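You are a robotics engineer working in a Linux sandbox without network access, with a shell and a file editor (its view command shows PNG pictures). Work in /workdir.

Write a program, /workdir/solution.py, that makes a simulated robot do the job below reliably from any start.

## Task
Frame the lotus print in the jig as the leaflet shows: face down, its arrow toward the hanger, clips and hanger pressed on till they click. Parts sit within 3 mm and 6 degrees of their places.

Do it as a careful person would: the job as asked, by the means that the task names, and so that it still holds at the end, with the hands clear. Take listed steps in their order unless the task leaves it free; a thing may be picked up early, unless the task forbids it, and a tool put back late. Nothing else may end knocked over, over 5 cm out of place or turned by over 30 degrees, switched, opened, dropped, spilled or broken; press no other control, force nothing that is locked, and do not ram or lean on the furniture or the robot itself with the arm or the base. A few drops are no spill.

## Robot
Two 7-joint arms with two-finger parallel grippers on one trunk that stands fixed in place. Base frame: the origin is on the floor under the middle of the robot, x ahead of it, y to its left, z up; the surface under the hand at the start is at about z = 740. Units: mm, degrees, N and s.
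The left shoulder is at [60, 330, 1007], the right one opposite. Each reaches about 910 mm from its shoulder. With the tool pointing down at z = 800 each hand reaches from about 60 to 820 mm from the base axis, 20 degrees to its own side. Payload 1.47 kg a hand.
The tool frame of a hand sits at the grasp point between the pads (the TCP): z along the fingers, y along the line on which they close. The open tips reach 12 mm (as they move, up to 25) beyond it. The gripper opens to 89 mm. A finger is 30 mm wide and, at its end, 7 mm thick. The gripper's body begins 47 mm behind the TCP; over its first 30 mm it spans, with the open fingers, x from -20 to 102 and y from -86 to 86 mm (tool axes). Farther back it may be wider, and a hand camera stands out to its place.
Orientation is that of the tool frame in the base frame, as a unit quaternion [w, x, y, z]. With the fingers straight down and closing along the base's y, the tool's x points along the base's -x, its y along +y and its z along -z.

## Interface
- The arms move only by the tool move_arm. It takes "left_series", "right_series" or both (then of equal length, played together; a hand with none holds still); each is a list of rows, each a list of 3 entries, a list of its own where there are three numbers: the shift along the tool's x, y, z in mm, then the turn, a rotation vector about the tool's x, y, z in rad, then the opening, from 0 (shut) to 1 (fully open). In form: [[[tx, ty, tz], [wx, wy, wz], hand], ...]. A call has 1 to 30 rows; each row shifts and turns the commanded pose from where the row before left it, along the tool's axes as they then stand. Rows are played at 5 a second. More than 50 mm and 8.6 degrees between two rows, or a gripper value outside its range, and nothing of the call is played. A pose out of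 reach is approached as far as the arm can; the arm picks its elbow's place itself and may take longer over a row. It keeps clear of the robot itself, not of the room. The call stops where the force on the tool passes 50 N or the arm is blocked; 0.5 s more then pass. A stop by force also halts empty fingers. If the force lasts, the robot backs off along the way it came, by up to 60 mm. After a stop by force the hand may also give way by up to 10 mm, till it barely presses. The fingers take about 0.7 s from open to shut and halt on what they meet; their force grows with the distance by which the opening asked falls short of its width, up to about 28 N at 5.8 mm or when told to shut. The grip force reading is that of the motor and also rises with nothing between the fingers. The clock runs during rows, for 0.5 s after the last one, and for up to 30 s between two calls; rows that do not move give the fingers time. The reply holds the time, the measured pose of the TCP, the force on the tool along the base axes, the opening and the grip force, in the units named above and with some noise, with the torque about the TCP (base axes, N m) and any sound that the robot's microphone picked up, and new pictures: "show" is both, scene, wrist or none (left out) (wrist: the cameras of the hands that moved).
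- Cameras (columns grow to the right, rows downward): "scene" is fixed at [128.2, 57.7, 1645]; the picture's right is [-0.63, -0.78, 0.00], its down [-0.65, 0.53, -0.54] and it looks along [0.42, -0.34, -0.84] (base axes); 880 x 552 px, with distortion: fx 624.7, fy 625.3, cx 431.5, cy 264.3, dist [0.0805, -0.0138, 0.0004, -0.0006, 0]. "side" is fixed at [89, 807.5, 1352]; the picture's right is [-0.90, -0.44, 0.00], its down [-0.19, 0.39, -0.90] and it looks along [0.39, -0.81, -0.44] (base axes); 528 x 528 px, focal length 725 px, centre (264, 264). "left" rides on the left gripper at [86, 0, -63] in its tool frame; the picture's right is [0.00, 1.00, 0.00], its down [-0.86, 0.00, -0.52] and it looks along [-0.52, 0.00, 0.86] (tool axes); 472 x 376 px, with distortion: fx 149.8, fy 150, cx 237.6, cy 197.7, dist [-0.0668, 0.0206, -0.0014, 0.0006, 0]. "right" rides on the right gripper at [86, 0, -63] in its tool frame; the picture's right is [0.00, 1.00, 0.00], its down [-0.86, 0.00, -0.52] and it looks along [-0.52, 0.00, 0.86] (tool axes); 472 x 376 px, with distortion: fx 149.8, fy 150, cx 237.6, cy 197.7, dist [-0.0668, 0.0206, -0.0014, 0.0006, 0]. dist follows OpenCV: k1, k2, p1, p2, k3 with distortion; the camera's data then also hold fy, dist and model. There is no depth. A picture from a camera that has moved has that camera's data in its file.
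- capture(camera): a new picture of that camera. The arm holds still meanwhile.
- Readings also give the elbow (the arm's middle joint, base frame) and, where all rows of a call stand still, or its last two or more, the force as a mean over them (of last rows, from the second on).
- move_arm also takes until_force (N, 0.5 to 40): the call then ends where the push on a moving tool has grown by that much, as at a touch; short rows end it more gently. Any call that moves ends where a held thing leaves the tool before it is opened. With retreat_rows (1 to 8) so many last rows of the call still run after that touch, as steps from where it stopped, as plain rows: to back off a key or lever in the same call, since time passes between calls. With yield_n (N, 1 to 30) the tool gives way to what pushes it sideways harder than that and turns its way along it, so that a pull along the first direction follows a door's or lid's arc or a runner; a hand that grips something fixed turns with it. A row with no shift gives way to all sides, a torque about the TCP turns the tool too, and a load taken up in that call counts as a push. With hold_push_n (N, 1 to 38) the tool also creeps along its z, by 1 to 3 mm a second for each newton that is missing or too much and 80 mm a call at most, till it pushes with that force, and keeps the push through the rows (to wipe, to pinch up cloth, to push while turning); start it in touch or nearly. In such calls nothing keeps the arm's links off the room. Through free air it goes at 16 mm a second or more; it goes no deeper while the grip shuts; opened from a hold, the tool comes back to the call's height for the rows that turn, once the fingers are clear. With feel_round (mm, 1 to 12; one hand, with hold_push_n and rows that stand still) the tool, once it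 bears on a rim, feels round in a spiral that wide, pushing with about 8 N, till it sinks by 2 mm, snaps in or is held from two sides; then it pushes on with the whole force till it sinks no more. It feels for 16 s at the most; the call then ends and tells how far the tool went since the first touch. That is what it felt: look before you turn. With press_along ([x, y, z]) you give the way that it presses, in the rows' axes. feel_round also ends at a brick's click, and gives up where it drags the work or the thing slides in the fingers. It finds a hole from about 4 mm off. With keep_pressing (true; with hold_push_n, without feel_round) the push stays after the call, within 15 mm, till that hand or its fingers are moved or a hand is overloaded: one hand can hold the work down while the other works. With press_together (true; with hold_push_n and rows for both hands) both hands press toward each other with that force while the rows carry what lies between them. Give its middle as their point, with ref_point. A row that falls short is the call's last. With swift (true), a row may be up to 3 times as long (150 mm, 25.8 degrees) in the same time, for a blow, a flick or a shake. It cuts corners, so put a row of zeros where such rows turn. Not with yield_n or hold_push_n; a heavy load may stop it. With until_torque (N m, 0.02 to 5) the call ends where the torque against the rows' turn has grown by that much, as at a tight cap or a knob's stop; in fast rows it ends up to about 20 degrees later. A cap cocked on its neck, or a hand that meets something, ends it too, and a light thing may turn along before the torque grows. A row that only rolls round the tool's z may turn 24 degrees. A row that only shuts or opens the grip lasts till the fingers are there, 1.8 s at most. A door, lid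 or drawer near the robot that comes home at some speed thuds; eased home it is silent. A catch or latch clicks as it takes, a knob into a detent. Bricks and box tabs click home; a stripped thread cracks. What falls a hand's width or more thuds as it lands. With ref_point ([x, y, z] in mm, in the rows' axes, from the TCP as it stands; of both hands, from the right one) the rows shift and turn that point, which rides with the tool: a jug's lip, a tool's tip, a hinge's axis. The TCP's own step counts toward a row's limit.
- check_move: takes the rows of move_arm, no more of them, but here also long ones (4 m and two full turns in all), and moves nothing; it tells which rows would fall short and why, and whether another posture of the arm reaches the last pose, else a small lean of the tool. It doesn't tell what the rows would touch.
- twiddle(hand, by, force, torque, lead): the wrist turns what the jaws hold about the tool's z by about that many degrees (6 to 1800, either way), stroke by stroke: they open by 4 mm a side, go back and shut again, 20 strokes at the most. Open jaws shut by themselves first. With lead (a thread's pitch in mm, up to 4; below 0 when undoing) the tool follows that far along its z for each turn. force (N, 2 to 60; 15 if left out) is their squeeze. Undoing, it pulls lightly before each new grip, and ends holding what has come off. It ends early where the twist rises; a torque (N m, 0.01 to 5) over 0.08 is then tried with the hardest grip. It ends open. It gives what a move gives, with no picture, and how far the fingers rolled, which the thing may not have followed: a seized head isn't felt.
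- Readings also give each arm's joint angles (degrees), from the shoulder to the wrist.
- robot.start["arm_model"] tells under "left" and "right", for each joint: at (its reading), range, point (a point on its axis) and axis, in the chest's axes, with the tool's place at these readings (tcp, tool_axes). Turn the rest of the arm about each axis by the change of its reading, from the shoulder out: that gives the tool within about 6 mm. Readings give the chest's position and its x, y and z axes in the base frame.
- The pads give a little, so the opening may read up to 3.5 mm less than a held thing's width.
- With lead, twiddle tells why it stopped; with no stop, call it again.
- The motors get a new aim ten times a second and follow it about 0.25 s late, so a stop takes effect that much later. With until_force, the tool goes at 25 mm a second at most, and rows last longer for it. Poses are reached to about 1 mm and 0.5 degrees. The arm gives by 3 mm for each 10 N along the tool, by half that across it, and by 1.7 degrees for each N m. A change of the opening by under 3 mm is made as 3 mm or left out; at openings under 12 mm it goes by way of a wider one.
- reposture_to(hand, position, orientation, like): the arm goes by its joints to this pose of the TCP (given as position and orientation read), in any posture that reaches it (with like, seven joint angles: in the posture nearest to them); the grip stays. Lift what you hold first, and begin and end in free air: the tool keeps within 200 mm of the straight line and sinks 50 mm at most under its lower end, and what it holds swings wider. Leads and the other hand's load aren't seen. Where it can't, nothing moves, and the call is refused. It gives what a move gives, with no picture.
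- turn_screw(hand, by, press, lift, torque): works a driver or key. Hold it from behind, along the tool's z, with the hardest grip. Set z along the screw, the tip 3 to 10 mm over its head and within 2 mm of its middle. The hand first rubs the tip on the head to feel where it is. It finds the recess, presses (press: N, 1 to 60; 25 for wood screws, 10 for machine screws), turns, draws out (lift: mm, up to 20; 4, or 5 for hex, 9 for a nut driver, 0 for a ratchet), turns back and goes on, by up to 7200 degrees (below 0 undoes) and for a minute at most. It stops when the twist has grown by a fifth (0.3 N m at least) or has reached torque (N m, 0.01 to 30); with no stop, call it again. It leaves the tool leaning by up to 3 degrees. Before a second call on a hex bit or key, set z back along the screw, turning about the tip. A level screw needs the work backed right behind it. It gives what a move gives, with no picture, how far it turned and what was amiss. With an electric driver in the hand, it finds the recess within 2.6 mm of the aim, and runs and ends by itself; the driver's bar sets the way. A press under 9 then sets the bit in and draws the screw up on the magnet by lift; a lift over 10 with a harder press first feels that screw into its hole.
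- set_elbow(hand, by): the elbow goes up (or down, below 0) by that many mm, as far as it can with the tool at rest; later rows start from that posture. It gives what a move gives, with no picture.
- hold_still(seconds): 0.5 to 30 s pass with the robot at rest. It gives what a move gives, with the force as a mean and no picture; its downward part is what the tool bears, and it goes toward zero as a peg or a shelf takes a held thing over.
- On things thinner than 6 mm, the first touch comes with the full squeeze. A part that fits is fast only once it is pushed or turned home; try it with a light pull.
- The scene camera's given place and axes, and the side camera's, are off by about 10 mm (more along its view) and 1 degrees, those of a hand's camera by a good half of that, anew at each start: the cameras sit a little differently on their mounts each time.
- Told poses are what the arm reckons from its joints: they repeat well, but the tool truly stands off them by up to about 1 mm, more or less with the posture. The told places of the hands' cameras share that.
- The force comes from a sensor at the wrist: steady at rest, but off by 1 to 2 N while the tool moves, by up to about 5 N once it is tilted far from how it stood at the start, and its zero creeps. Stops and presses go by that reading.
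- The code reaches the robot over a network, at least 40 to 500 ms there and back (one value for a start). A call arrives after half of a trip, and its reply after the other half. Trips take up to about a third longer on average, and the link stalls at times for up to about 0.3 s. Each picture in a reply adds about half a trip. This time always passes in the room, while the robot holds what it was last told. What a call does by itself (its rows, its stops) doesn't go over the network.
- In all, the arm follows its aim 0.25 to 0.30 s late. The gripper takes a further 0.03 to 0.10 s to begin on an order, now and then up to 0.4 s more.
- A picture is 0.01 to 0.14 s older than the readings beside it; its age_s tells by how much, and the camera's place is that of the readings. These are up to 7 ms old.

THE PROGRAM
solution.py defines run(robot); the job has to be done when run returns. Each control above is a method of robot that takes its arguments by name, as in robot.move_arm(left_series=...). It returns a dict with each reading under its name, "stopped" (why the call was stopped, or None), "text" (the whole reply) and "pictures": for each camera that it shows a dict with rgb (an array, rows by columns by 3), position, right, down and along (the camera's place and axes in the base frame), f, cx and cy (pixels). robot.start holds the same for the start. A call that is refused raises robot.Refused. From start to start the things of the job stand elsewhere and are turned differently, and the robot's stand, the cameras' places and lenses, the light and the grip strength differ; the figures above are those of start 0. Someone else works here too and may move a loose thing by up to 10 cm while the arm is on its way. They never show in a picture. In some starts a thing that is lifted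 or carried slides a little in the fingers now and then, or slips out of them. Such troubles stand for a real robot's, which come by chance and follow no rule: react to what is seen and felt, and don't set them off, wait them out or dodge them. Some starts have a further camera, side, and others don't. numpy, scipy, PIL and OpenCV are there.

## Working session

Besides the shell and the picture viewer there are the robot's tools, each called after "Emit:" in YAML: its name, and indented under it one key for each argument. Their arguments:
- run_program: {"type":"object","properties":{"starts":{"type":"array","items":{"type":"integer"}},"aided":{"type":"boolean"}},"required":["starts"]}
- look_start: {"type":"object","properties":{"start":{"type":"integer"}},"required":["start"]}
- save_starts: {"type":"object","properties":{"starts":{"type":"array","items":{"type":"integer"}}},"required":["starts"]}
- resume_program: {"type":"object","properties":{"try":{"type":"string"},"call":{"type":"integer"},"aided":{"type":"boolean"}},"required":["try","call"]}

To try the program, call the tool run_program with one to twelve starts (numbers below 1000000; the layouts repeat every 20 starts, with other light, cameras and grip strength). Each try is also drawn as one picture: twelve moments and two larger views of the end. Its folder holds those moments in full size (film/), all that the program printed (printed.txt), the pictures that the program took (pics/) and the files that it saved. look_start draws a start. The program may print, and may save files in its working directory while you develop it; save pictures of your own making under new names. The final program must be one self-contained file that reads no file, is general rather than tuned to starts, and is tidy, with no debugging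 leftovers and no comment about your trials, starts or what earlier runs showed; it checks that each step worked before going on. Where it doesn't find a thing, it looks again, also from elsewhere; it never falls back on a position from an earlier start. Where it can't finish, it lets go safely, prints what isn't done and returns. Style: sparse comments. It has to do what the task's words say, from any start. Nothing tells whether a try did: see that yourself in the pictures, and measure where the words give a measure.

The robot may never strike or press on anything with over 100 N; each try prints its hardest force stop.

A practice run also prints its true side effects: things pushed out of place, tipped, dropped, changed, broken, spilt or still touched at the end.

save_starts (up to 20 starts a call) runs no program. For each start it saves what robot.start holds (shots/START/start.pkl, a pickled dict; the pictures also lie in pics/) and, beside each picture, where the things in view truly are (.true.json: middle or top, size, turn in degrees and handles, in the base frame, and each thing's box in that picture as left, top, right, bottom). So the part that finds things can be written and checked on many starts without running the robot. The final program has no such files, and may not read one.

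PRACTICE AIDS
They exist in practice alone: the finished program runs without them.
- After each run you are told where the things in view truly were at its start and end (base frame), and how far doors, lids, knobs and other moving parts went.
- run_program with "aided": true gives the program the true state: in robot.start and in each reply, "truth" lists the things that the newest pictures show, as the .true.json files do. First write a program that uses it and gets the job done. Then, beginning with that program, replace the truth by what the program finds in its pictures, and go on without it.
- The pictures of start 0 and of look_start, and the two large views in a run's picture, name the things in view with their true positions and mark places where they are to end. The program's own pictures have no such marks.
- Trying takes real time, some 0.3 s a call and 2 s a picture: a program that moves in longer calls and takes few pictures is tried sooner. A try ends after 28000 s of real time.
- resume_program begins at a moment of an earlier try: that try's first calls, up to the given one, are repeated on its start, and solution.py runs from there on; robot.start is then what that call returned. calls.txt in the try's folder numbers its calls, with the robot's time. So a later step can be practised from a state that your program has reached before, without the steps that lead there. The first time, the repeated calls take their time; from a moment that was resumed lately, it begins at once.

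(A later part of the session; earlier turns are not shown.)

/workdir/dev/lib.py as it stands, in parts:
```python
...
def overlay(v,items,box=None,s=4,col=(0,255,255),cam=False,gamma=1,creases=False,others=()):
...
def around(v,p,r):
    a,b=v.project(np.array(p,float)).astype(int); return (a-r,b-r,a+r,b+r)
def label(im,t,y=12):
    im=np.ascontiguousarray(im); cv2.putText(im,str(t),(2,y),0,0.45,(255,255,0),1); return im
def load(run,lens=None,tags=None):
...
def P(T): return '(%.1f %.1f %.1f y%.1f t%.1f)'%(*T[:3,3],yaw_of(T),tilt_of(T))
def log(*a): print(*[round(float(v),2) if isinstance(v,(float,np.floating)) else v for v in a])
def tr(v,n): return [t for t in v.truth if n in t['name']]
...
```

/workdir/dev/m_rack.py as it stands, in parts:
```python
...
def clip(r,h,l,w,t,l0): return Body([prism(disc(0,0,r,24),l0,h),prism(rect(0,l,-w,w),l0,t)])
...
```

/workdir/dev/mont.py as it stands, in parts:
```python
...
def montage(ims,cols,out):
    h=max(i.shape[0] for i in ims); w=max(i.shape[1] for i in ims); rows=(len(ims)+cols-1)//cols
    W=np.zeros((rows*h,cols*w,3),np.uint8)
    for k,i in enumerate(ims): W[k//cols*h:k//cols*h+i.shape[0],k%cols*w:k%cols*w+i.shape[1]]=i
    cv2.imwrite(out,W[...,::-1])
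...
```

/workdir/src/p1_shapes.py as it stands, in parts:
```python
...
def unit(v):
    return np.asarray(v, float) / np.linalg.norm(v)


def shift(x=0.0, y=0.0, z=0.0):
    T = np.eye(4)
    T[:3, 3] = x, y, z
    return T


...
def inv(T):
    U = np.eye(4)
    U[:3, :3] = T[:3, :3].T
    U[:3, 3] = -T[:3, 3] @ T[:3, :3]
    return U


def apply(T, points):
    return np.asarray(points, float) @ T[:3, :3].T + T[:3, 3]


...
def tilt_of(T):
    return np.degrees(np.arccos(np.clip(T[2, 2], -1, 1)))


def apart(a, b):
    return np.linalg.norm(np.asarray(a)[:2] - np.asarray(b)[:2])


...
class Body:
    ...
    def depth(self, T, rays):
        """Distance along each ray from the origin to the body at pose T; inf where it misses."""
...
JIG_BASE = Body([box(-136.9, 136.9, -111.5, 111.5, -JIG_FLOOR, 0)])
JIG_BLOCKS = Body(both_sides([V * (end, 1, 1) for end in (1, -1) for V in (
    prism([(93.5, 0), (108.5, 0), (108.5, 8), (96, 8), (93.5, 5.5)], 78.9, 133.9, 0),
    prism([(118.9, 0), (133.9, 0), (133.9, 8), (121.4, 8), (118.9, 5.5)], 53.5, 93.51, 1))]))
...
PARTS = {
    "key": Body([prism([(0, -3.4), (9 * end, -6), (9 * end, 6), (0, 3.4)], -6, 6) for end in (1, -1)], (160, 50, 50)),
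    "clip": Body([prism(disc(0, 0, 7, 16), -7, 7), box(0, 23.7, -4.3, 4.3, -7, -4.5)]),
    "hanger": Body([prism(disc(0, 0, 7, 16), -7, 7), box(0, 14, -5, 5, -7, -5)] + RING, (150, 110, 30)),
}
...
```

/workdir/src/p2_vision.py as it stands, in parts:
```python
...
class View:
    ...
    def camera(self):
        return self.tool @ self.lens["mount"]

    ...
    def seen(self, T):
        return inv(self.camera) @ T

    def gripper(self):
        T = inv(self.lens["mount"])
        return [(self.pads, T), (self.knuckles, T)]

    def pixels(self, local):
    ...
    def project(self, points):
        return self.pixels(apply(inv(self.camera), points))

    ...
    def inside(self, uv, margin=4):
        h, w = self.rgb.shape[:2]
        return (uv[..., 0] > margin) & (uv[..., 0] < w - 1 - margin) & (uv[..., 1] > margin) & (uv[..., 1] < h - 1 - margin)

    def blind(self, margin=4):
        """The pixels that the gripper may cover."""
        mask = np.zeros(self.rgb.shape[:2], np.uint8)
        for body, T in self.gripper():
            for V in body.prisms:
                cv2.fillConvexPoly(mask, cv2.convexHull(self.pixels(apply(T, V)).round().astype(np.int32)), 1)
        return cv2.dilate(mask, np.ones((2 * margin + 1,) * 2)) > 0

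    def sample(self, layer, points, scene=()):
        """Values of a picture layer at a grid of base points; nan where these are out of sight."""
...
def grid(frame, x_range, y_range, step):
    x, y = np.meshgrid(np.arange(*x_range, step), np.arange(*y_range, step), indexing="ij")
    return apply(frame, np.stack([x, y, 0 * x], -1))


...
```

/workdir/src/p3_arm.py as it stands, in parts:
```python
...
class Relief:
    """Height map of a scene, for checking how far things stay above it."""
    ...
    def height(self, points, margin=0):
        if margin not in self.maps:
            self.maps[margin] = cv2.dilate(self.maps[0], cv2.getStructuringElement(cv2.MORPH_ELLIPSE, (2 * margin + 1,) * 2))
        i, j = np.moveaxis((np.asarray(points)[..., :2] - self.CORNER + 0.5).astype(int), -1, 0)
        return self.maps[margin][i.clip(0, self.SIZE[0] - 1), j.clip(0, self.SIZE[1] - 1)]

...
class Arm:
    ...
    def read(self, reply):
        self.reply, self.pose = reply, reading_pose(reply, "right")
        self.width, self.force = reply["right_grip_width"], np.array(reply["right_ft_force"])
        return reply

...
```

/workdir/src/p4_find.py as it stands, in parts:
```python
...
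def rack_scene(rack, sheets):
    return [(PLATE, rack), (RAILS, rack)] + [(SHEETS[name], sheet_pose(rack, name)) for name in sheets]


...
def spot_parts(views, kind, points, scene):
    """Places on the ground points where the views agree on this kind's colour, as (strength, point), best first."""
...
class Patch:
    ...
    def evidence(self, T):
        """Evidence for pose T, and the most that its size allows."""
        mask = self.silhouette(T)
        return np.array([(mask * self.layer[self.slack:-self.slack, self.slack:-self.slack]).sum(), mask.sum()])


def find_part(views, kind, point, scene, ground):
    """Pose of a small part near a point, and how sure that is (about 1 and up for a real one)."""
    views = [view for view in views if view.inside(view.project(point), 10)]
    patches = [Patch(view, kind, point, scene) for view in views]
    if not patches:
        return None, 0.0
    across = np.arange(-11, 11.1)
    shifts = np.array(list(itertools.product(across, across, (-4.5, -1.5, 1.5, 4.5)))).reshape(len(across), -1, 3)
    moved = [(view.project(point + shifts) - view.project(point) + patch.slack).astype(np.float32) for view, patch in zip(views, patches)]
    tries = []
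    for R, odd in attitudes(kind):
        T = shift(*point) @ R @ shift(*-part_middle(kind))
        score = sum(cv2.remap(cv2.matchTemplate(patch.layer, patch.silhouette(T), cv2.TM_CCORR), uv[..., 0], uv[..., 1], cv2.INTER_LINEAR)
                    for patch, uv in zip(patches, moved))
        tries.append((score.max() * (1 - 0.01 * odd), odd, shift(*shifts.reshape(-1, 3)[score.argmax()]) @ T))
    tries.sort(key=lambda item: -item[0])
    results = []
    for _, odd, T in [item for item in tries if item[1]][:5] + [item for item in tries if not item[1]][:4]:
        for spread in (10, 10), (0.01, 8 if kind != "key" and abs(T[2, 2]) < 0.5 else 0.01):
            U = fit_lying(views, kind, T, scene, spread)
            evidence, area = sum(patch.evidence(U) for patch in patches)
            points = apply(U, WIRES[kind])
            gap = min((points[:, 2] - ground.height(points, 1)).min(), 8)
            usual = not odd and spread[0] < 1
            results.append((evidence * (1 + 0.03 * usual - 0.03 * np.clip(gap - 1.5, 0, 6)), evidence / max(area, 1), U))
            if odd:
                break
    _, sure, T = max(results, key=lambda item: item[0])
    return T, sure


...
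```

View /workdir/v/a.png

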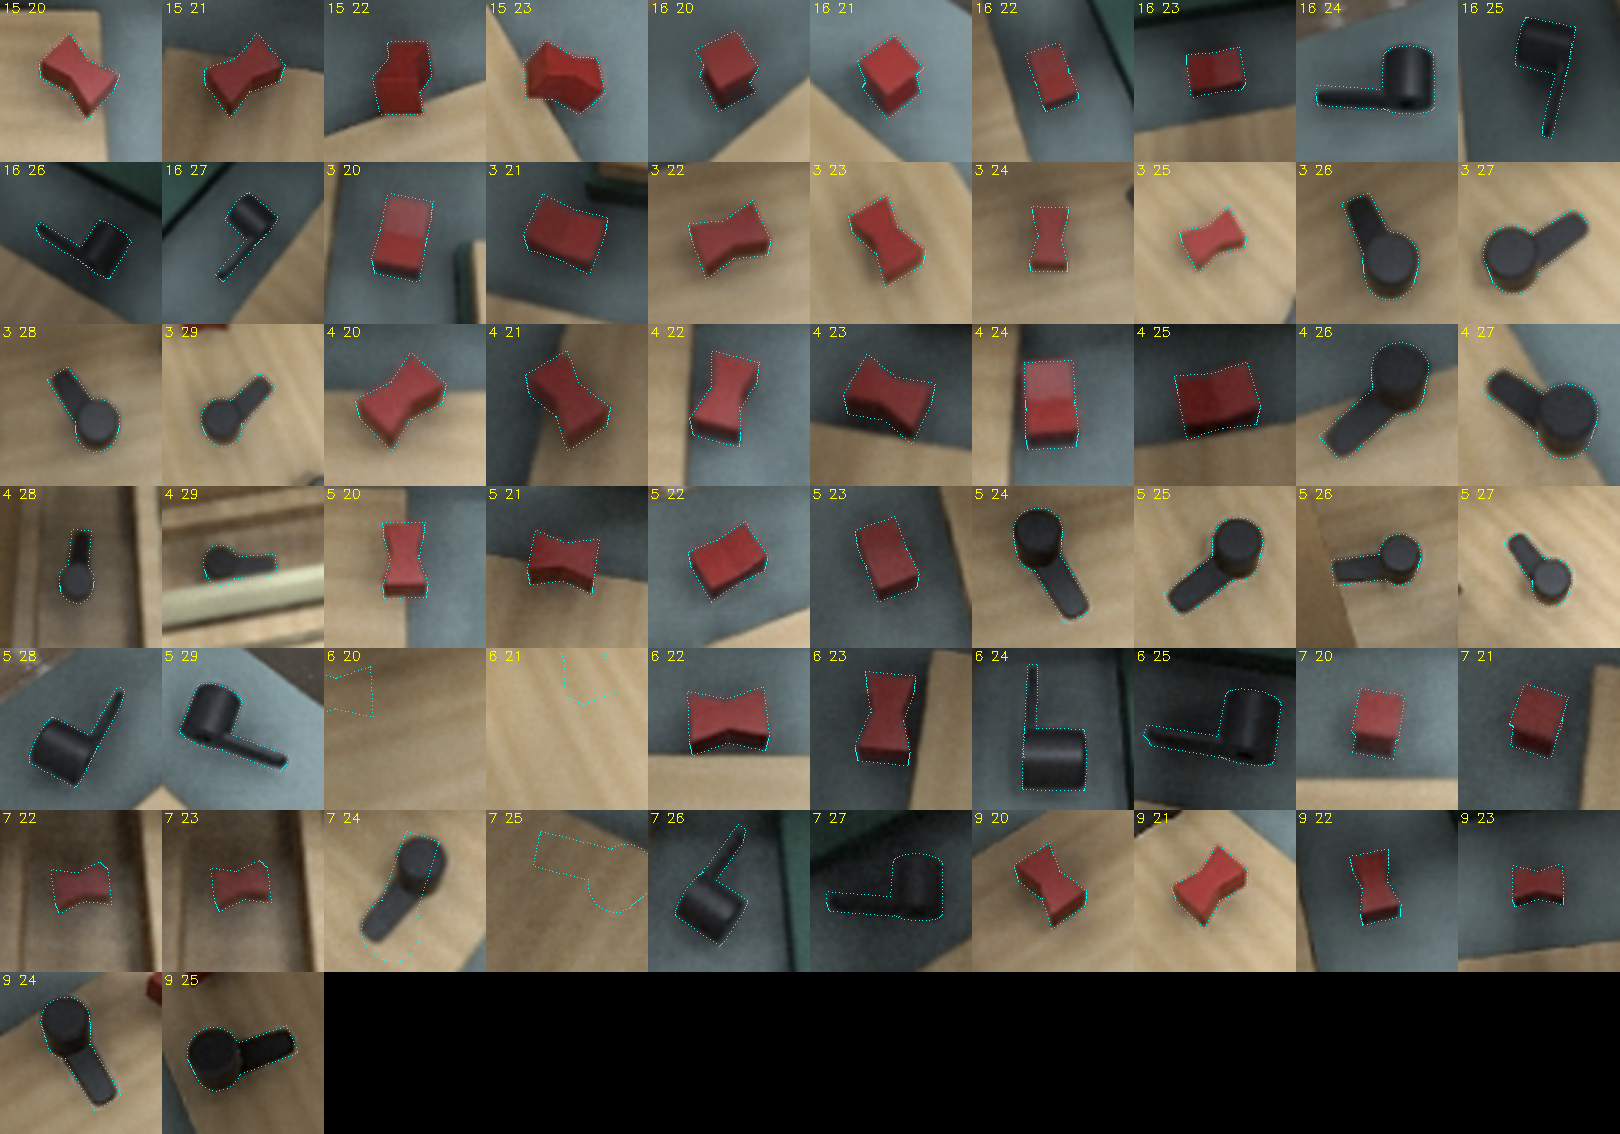

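```bash
cd /workdir/dev; cat > t9.py <<'E'
from lib import *
cal=pickle.load(open('cal2.pkl','rb')); racks=pickle.load(open('rack.pkl','rb')); ims=[]; out={}
for r,(lens,jig) in list(cal.items()):
    V=load(r,lens,['rack0','lane','arrow','front']); rack=racks[r]; scene=[(JIG_BASE,jig),(JIG_BLOCKS,jig)]+rack_scene(rack,['mount','backing','print']); ground=Relief(scene[:3],jig[2,3]-12)
    G=grid(rack,(-225,230),(-230,190),2); G[...,2]=ground.height(G)+6; t0=time.time(); s=r[9:]
    for kind in PARTS:
        F=spot_parts(V,kind,G,scene[4:]); s+=' | '+kind[0]
        for st,p in F:
            t=[apart(t['centre'],p) for t in tr(V[-1],kind)]
            s+=' %.2f%s'%(st,'*' if t and min(t)<9 else '(%d,%d)'%tuple(apply(inv(rack),p)[:2]))
    print(s,'%.1fs'%(time.time()-t0))
E
OMP_NUM_THREADS=1 python3 t9.py
```

```text
0 | k 0.67* 0.66* 0.65* 0.60* 0.17(23,49) | c 0.73(-118,-52) 0.64* 0.62* 0.50* 0.43(10,-127) 0.41(35,45) 0.41(-20,-94) 0.36(141,-94) | h 0.72(-17,-175) 1.1s
8 | k 0.76* 0.75* 0.73* 0.54* 0.27(-158,-14) | c 0.63(-152,35) 0.62(-62,-48) 0.60* 0.59* 0.40(-18,-94) 0.37(-165,-27) 0.33(139,-94) 0.32(12,-127) | h 0.66(-107,-191) 1.0s
10 | k 0.75* 0.74* 0.71* 0.70* 0.24(-161,93) | c 0.66* 0.65(-98,-21) 0.65* 0.64* 0.44(-18,-93) 0.41(216,91) 0.39(10,-128) 0.32(132,-128) | h 0.72(-143,-170) 1.0s
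11 | k 0.73* 0.72* 0.67* 0.64* 0.27(-171,-62) 0.17(-163,-74) | c 0.69* 0.67(-169,117) 0.60* 0.46(-18,-95) 0.44* 0.41(-167,-22) 0.41(12,-128) 0.36(139,-93) | h 0.68(-71,-180) 1.0s
12 | k 0.74* 0.71* 0.63* 0.54* 0.17(-58,54) 0.16(30,141) | c 0.67(-76,-25) 0.65(-134,14) 0.64* 0.61(-124,122) 0.53(208,161) 0.42(-18,-93) 0.33(141,-93) 0.30(224,173) | h 0.66(-105,-166) 1.0s
13 | k 0.78* 0.73* 0.71* 0.58* 0.31(-156,32) | c 0.63* 0.62(-102,-61) 0.62* 0.51* 0.46(-165,-76) 0.44(-18,-93) 0.42(-15,-128) 0.35(10,-134) | h 0.62(-7,-138) 0.46(5,-117) 1.0s
15 | k 0.76* 0.72* 0.65* 0.60* 0.36(-156,57) 0.20(-129,128) 0.19(69,51) | c 0.70(-152,-2) 0.62* 0.60(-18,123) 0.51* 0.46(-37,132) 0.43(8,-127) 0.39(-18,-94) 0.37(228,36) | h 0.70(-37,-195) 1.0s
16 | k 0.76* 0.74* 0.71* 0.69* 0.17(-189,-68) | c 0.71(-86,-39) 0.63* 0.56(62,143) 0.55* 0.49(-18,-93) 0.41(-167,-76) 0.40(0,129) 0.38(14,-128) | h 0.73(36,-198) 1.1s
3 | k 0.77* 0.74* 0.73* 0.60* 0.22(-124,-69) 0.15(-129,149) | c 0.74(-126,16) 0.70* 0.69* 0.68* 0.53(142,-128) 0.51(120,-128) 0.41(12,-128) 0.34(-18,-95) | h 0.58(126,-140) 1.0s
4 | k 0.75* 0.73* 0.73* 0.72* 0.21(-167,93) | c 0.72(-86,-41) 0.67* 0.67* 0.61(77,56) 0.48(-18,-93) 0.43(57,60) 0.43(12,-128) 0.38(139,-93) | h 0.63(-101,-180) 1.0s
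5 | k 0.78* 0.69* 0.59* 0.54* 0.20(-185,58) 0.18(8,130) 0.18(-145,130) 0.17(-30,-52) | c 0.74(-183,-51) 0.64(-102,75) 0.63* 0.59(-154,15) 0.47(-134,11) 0.41(-18,-94) 0.38(14,-127) 0.37(-82,75) | h 0.63(-63,-143) 1.0s
6 | k 0.75* 0.72* 0.66* 0.63* 0.20(-116,102) 0.18(-156,100) 0.17(-14,2) 0.15(-123,127) | c 0.63(-63,145) 0.62* 0.60(-124,-3) 0.57(-50,60) 0.43(-20,-93) 0.39(10,-128) 0.37(132,-128) 0.35(-62,44) | h 0.73(-19,-202) 1.0s
7 | k 0.69* 0.68* 0.64* 0.58* | c 0.71* 0.67* 0.66* 0.61(-102,-51) 0.45(-18,-93) 0.43(-167,97) 0.40(8,-128) 0.36(141,-93) | h 0.66(-29,-188) 1.0s
9 | k 0.76* 0.75* 0.73* 0.70* 0.18(-42,75) 0.18(4,148) | c 0.66(-65,168) 0.62(-148,-28) 0.61* 0.60* 0.50(-128,-30) 0.46(-1,-127) 0.44(18,-127) 0.40(86,-127) | h 0.73(-7,-181) 1.0s
```

```bash
cd /workdir && python3 - <<'E'
p='/workdir/src/p4_find.py'; s=open(p).read()
s=s.replace('''    views = [view for view in views if view.inside(view.project(point), 10)]
''','''    views = [view for view in views if view.shows(point, scene)]
    views = sorted(views, key=lambda view: np.linalg.norm(view.camera[:3, 3] - point))[:4]
''')
s=s.replace('''            evidence, area = sum(patch.evidence(U) for patch in patches)
''','''            evidence, area = np.array([patch.evidence(U) for patch in patches]).T
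''')
s=s.replace('''results.append((evidence * (1 + 0.03 * usual - 0.03 * np.clip(gap - 1.5, 0, 6)), evidence / max(area, 1), U))''','''results.append((evidence.sum() * (1 + 0.03 * usual - 0.03 * np.clip(gap - 1.5, 0, 6)), evidence / (area + 1), U))''')
s=s.replace("    return T, sure\n","    log('part', kind, P(T), sure)  #dbg\n    return T, float(np.sort(sure)[len(sure) // 3])\n")
open(p,'w').write(s)
p='/workdir/src/p2_vision.py'; s=open(p).read()
s=s.replace('''    def blind(self''','''    def shows(self, point, scene):
        local = apply(inv(self.camera), point)
        solids = self.gripper() + [(body, self.seen(T)) for body, T in scene]
        return local[2] > 10 and self.inside(self.pixels(local), 10) and all(
            body.depth(T, unit(local)[None])[0] > np.linalg.norm(local) - 6 for body, T in solids)

    def blind(self''')
open(p,'w').write(s)
E
cd dev; cat > t9.py <<'E'
from lib import *
import lib; lib.log=lambda *a:0
cal=pickle.load(open('cal2.pkl','rb')); racks=pickle.load(open('rack.pkl','rb')); ims=[]; out={}
for r,(lens,jig) in list(cal.items()):
    V=load(r,lens,['rack0','lane','arrow','front']); rack=racks[r]; scene=[(JIG_BASE,jig),(JIG_BLOCKS,jig)]+rack_scene(rack,['mount','backing','print']); ground=Relief(scene[:3],jig[2,3]-12)
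    G=grid(rack,(-225,230),(-230,190),2); G[...,2]=ground.height(G)+6; t0=time.time(); s=r[9:]; out[r]=[]
    for kind in PARTS:
        F=spot_parts(V,kind,G,scene[3:]); s+=' | '+kind[0]
        for st,p in F:
            if st<0.3: continue
            T,sure=find_part(V,kind,p,scene,ground)
            t=[apart(t['centre'],p) for t in tr(V[-1],kind)]
            s+=' %.2f/%.2f%s'%(st,sure,'*' if t and min(t)<12 else '')
            if T is not None and sure>0.6 and st>0.4:
                out[r].append((kind,T))
                if kind!='key':
                    v=min([v for v in V if v.shows(p,scene)],key=lambda v:np.linalg.norm(v.camera[:3,3]-p)); ims.append(label(overlay(v,[(PARTS[kind],T)],around(v,p,16),4),'%s %.1f t%d'%(r[9:],sure,tilt_of(T))))
    print(s,'%.1fs'%(time.time()-t0))
montage(ims,12,'../v/a.png'); pickle.dump(out,open('parts.pkl','wb'))
E
OMP_NUM_THREADS=1 python3 t9.py
```

```text
0 | k 0.67/1.29* 0.66/1.29* 0.65/1.49* 0.60/1.22* | c 0.73/1.19 0.64/1.35* 0.62/1.25* 0.51/1.32* 0.43/0.38 0.42/0.25 0.41/0.53 0.37/0.25 | h 0.72/0.90 10.1s
8 | k 0.76/1.49* 0.75/1.30* 0.73/1.30* 0.54/1.34* | c 0.63/0.86* 0.62/1.30 0.60/1.25* 0.59/1.14* 0.40/0.18 0.37/0.29 0.34/0.14 0.32/0.43 | h 0.66/0.83 10.1s
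10 | k 0.75/1.36* 0.74/1.28* 0.71/1.20* 0.70/1.21* | c 0.66/1.21* 0.65/1.21* 0.65/1.24 0.65/1.27* 0.46/0.54 0.41/0.47 0.39/0.31 0.33/0.27 | h 0.72/0.87 10.6s
11 | k 0.73/1.24* 0.72/1.43* 0.67/1.29* 0.64/1.30* | c 0.69/1.17* 0.67/1.14 0.60/0.95* 0.47/0.42 0.44/0.54* 0.42/0.46 0.41/0.30 0.41/0.28 | h 0.68/0.76 10.7s
12 | k 0.75/1.40* 0.71/1.22* 0.63/1.26* 0.54/1.03* | c 0.67/1.20* 0.65/1.21* 0.64/1.36* 0.61/1.15 0.53/0.65 0.43/0.25 0.34/0.32 0.30/0.71 | h 0.66/0.86 11.2s
13 | k 0.78/1.51* 0.73/1.56* 0.71/1.39* 0.58/1.22* 0.31/1.56* | c 0.63/1.31* 0.62/1.26 0.62/1.36* 0.51/0.63* 0.46/0.38 0.45/0.66 0.42/0.44 0.37/0.34 | h 0.62/1.00 0.46/0.89 11.9s
15 | k 0.76/1.59* 0.72/1.34* 0.65/1.49* 0.60/0.99* 0.36/1.62* | c 0.70/1.28 0.62/1.34* 0.60/1.41* 0.51/0.66* 0.46/1.32* 0.43/0.30 0.40/0.22 0.37/0.01 | h 0.70/1.01 11.4s
16 | k 0.76/1.37* 0.74/1.20* 0.71/1.25* 0.69/1.19* | c 0.71/1.28 0.63/0.78* 0.56/1.02* 0.55/1.42* 0.50/0.42 0.41/0.28 0.39/0.52 0.38/0.33 | h 0.73/0.89 10.6s
3 | k 0.77/1.39* 0.74/1.28* 0.73/1.32* 0.60/1.30* | c 0.74/1.35 0.70/1.30* 0.69/1.27* 0.68/1.23* 0.53/1.02 0.51/1.02 0.42/0.37 0.40/0.26 | h 0.58/0.86 10.1s
4 | k 0.75/1.09* 0.73/1.21* 0.73/1.08* 0.72/1.21* | c 0.72/1.18 0.67/1.18* 0.67/1.17* 0.61/0.99* 0.49/0.37 0.43/0.28 0.43/1.18* 0.39/0.29 | h 0.63/0.72 10.3s
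5 | k 0.78/1.49* 0.69/1.37* 0.67/1.30* 0.54/1.39* | c 0.74/1.57* 0.64/1.20* 0.63/1.25* 0.59/1.12 0.47/1.12 0.42/0.25 0.38/0.37 0.37/1.30* | h 0.63/0.97 10.6s
6 | k 0.75/1.32* 0.72/1.30* 0.66/1.34* 0.63/1.51* | c 0.63/1.27* 0.62/1.27* 0.60/1.22 0.57/1.29* 0.44/0.37 0.39/0.05 0.37/0.37 0.35/1.30* | h 0.73/0.98 10.8s
7 | k 0.69/1.16* 0.68/1.25* 0.64/0.95* 0.58/0.76* | c 0.71/1.19* 0.67/1.29* 0.66/1.31* 0.61/1.31 0.46/0.23 0.43/0.51 0.40/0.39 0.37/0.27 | h 0.66/0.72 10.1s
9 | k 0.76/1.53* 0.75/0.96* 0.73/1.30* 0.70/1.35* | c 0.66/0.86 0.62/1.09* 0.61/1.26* 0.60/1.17* 0.50/1.27* 0.46/0.35 0.44/0.31 0.40/0.46 | h 0.73/1.12 10.4s
```

View /workdir/v/a.png

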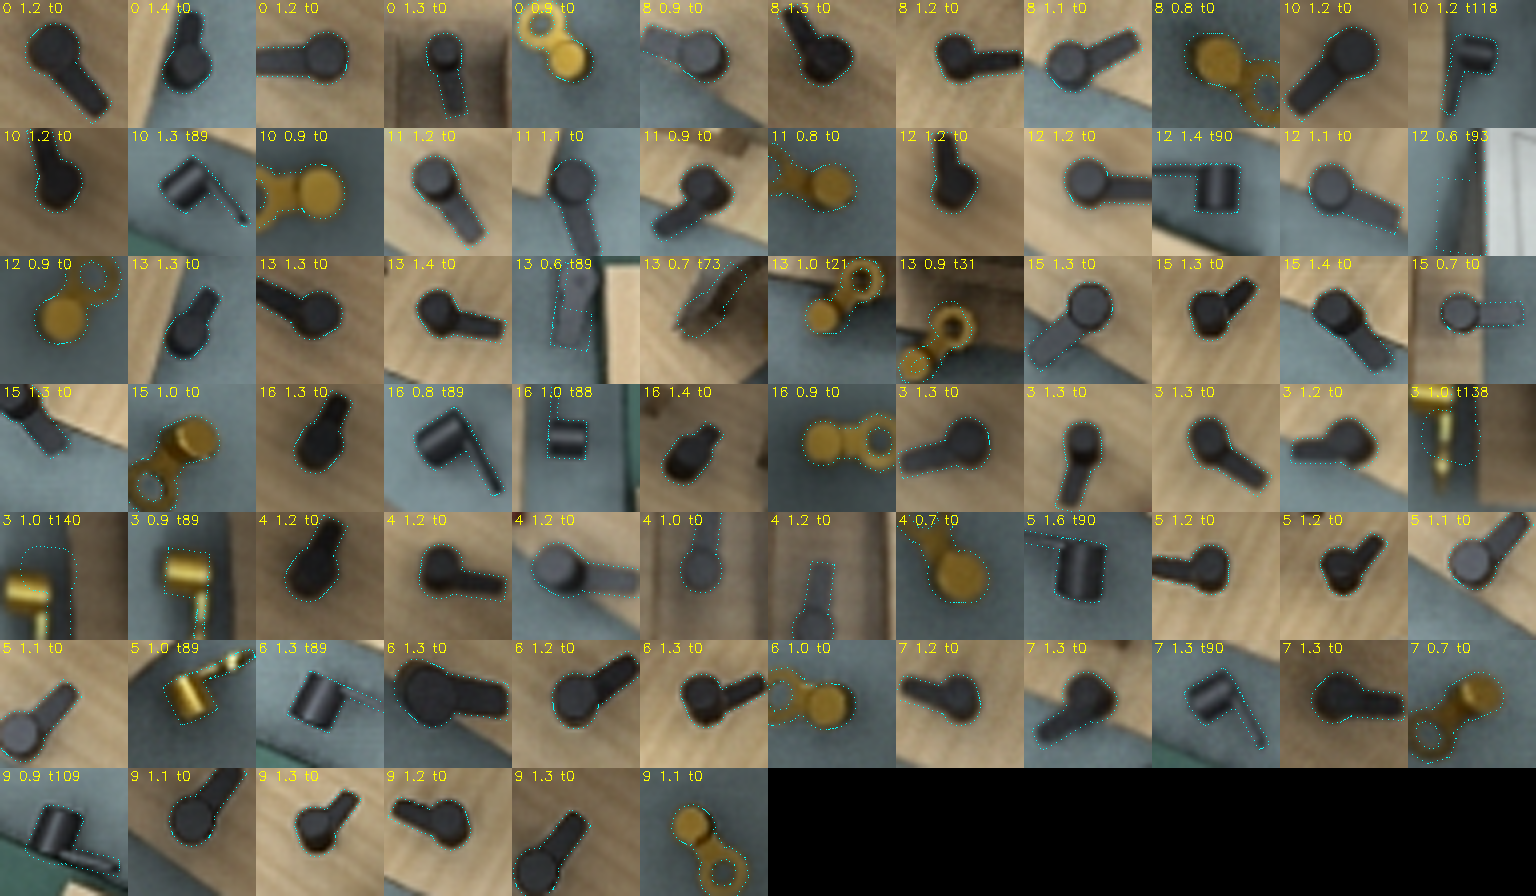

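```bash
cd /workdir/dev
cat > t10.py <<'E'
from lib import *
ims=[]
for s in range(20):
    st=pickle.load(open(f'../shots/{s}/start.pkl','rb')); p=st['pictures']['scene']
    ims.append(label(cv2.resize(p['rgb'][0:420,100:800],None,fx=0.46,fy=0.46,interpolation=cv2.INTER_AREA),s))
montage(ims,5,'../v/a.png')
cal=pickle.load(open('cal2.pkl','rb')); ims=[]
for r,(lens,jig) in cal.items():
    V=load(r,lens,['over','jig','bars','rack0','lane']); G=grid(shift(z=741),(200,1000),(-1100,450),5)
    im=np.nan_to_num(np.nanmedian([v.sample(v.image,G) for v in V],0)).clip(0,255).astype(np.uint8)[::-1,::-1].copy()
    for y in(-1000,-900,0): im[:,int((450-y)/5)]=(255,0,255)
    im[int((1000-jig[0,3]-210)/5)]=(255,255,0)
    ims.append(label(im,r[9:]))
montage(ims,5,'../v/b.png')
E
OMP_NUM_THREADS=1 python3 t10.py 2>/dev/null
```

```text
(no output)
```

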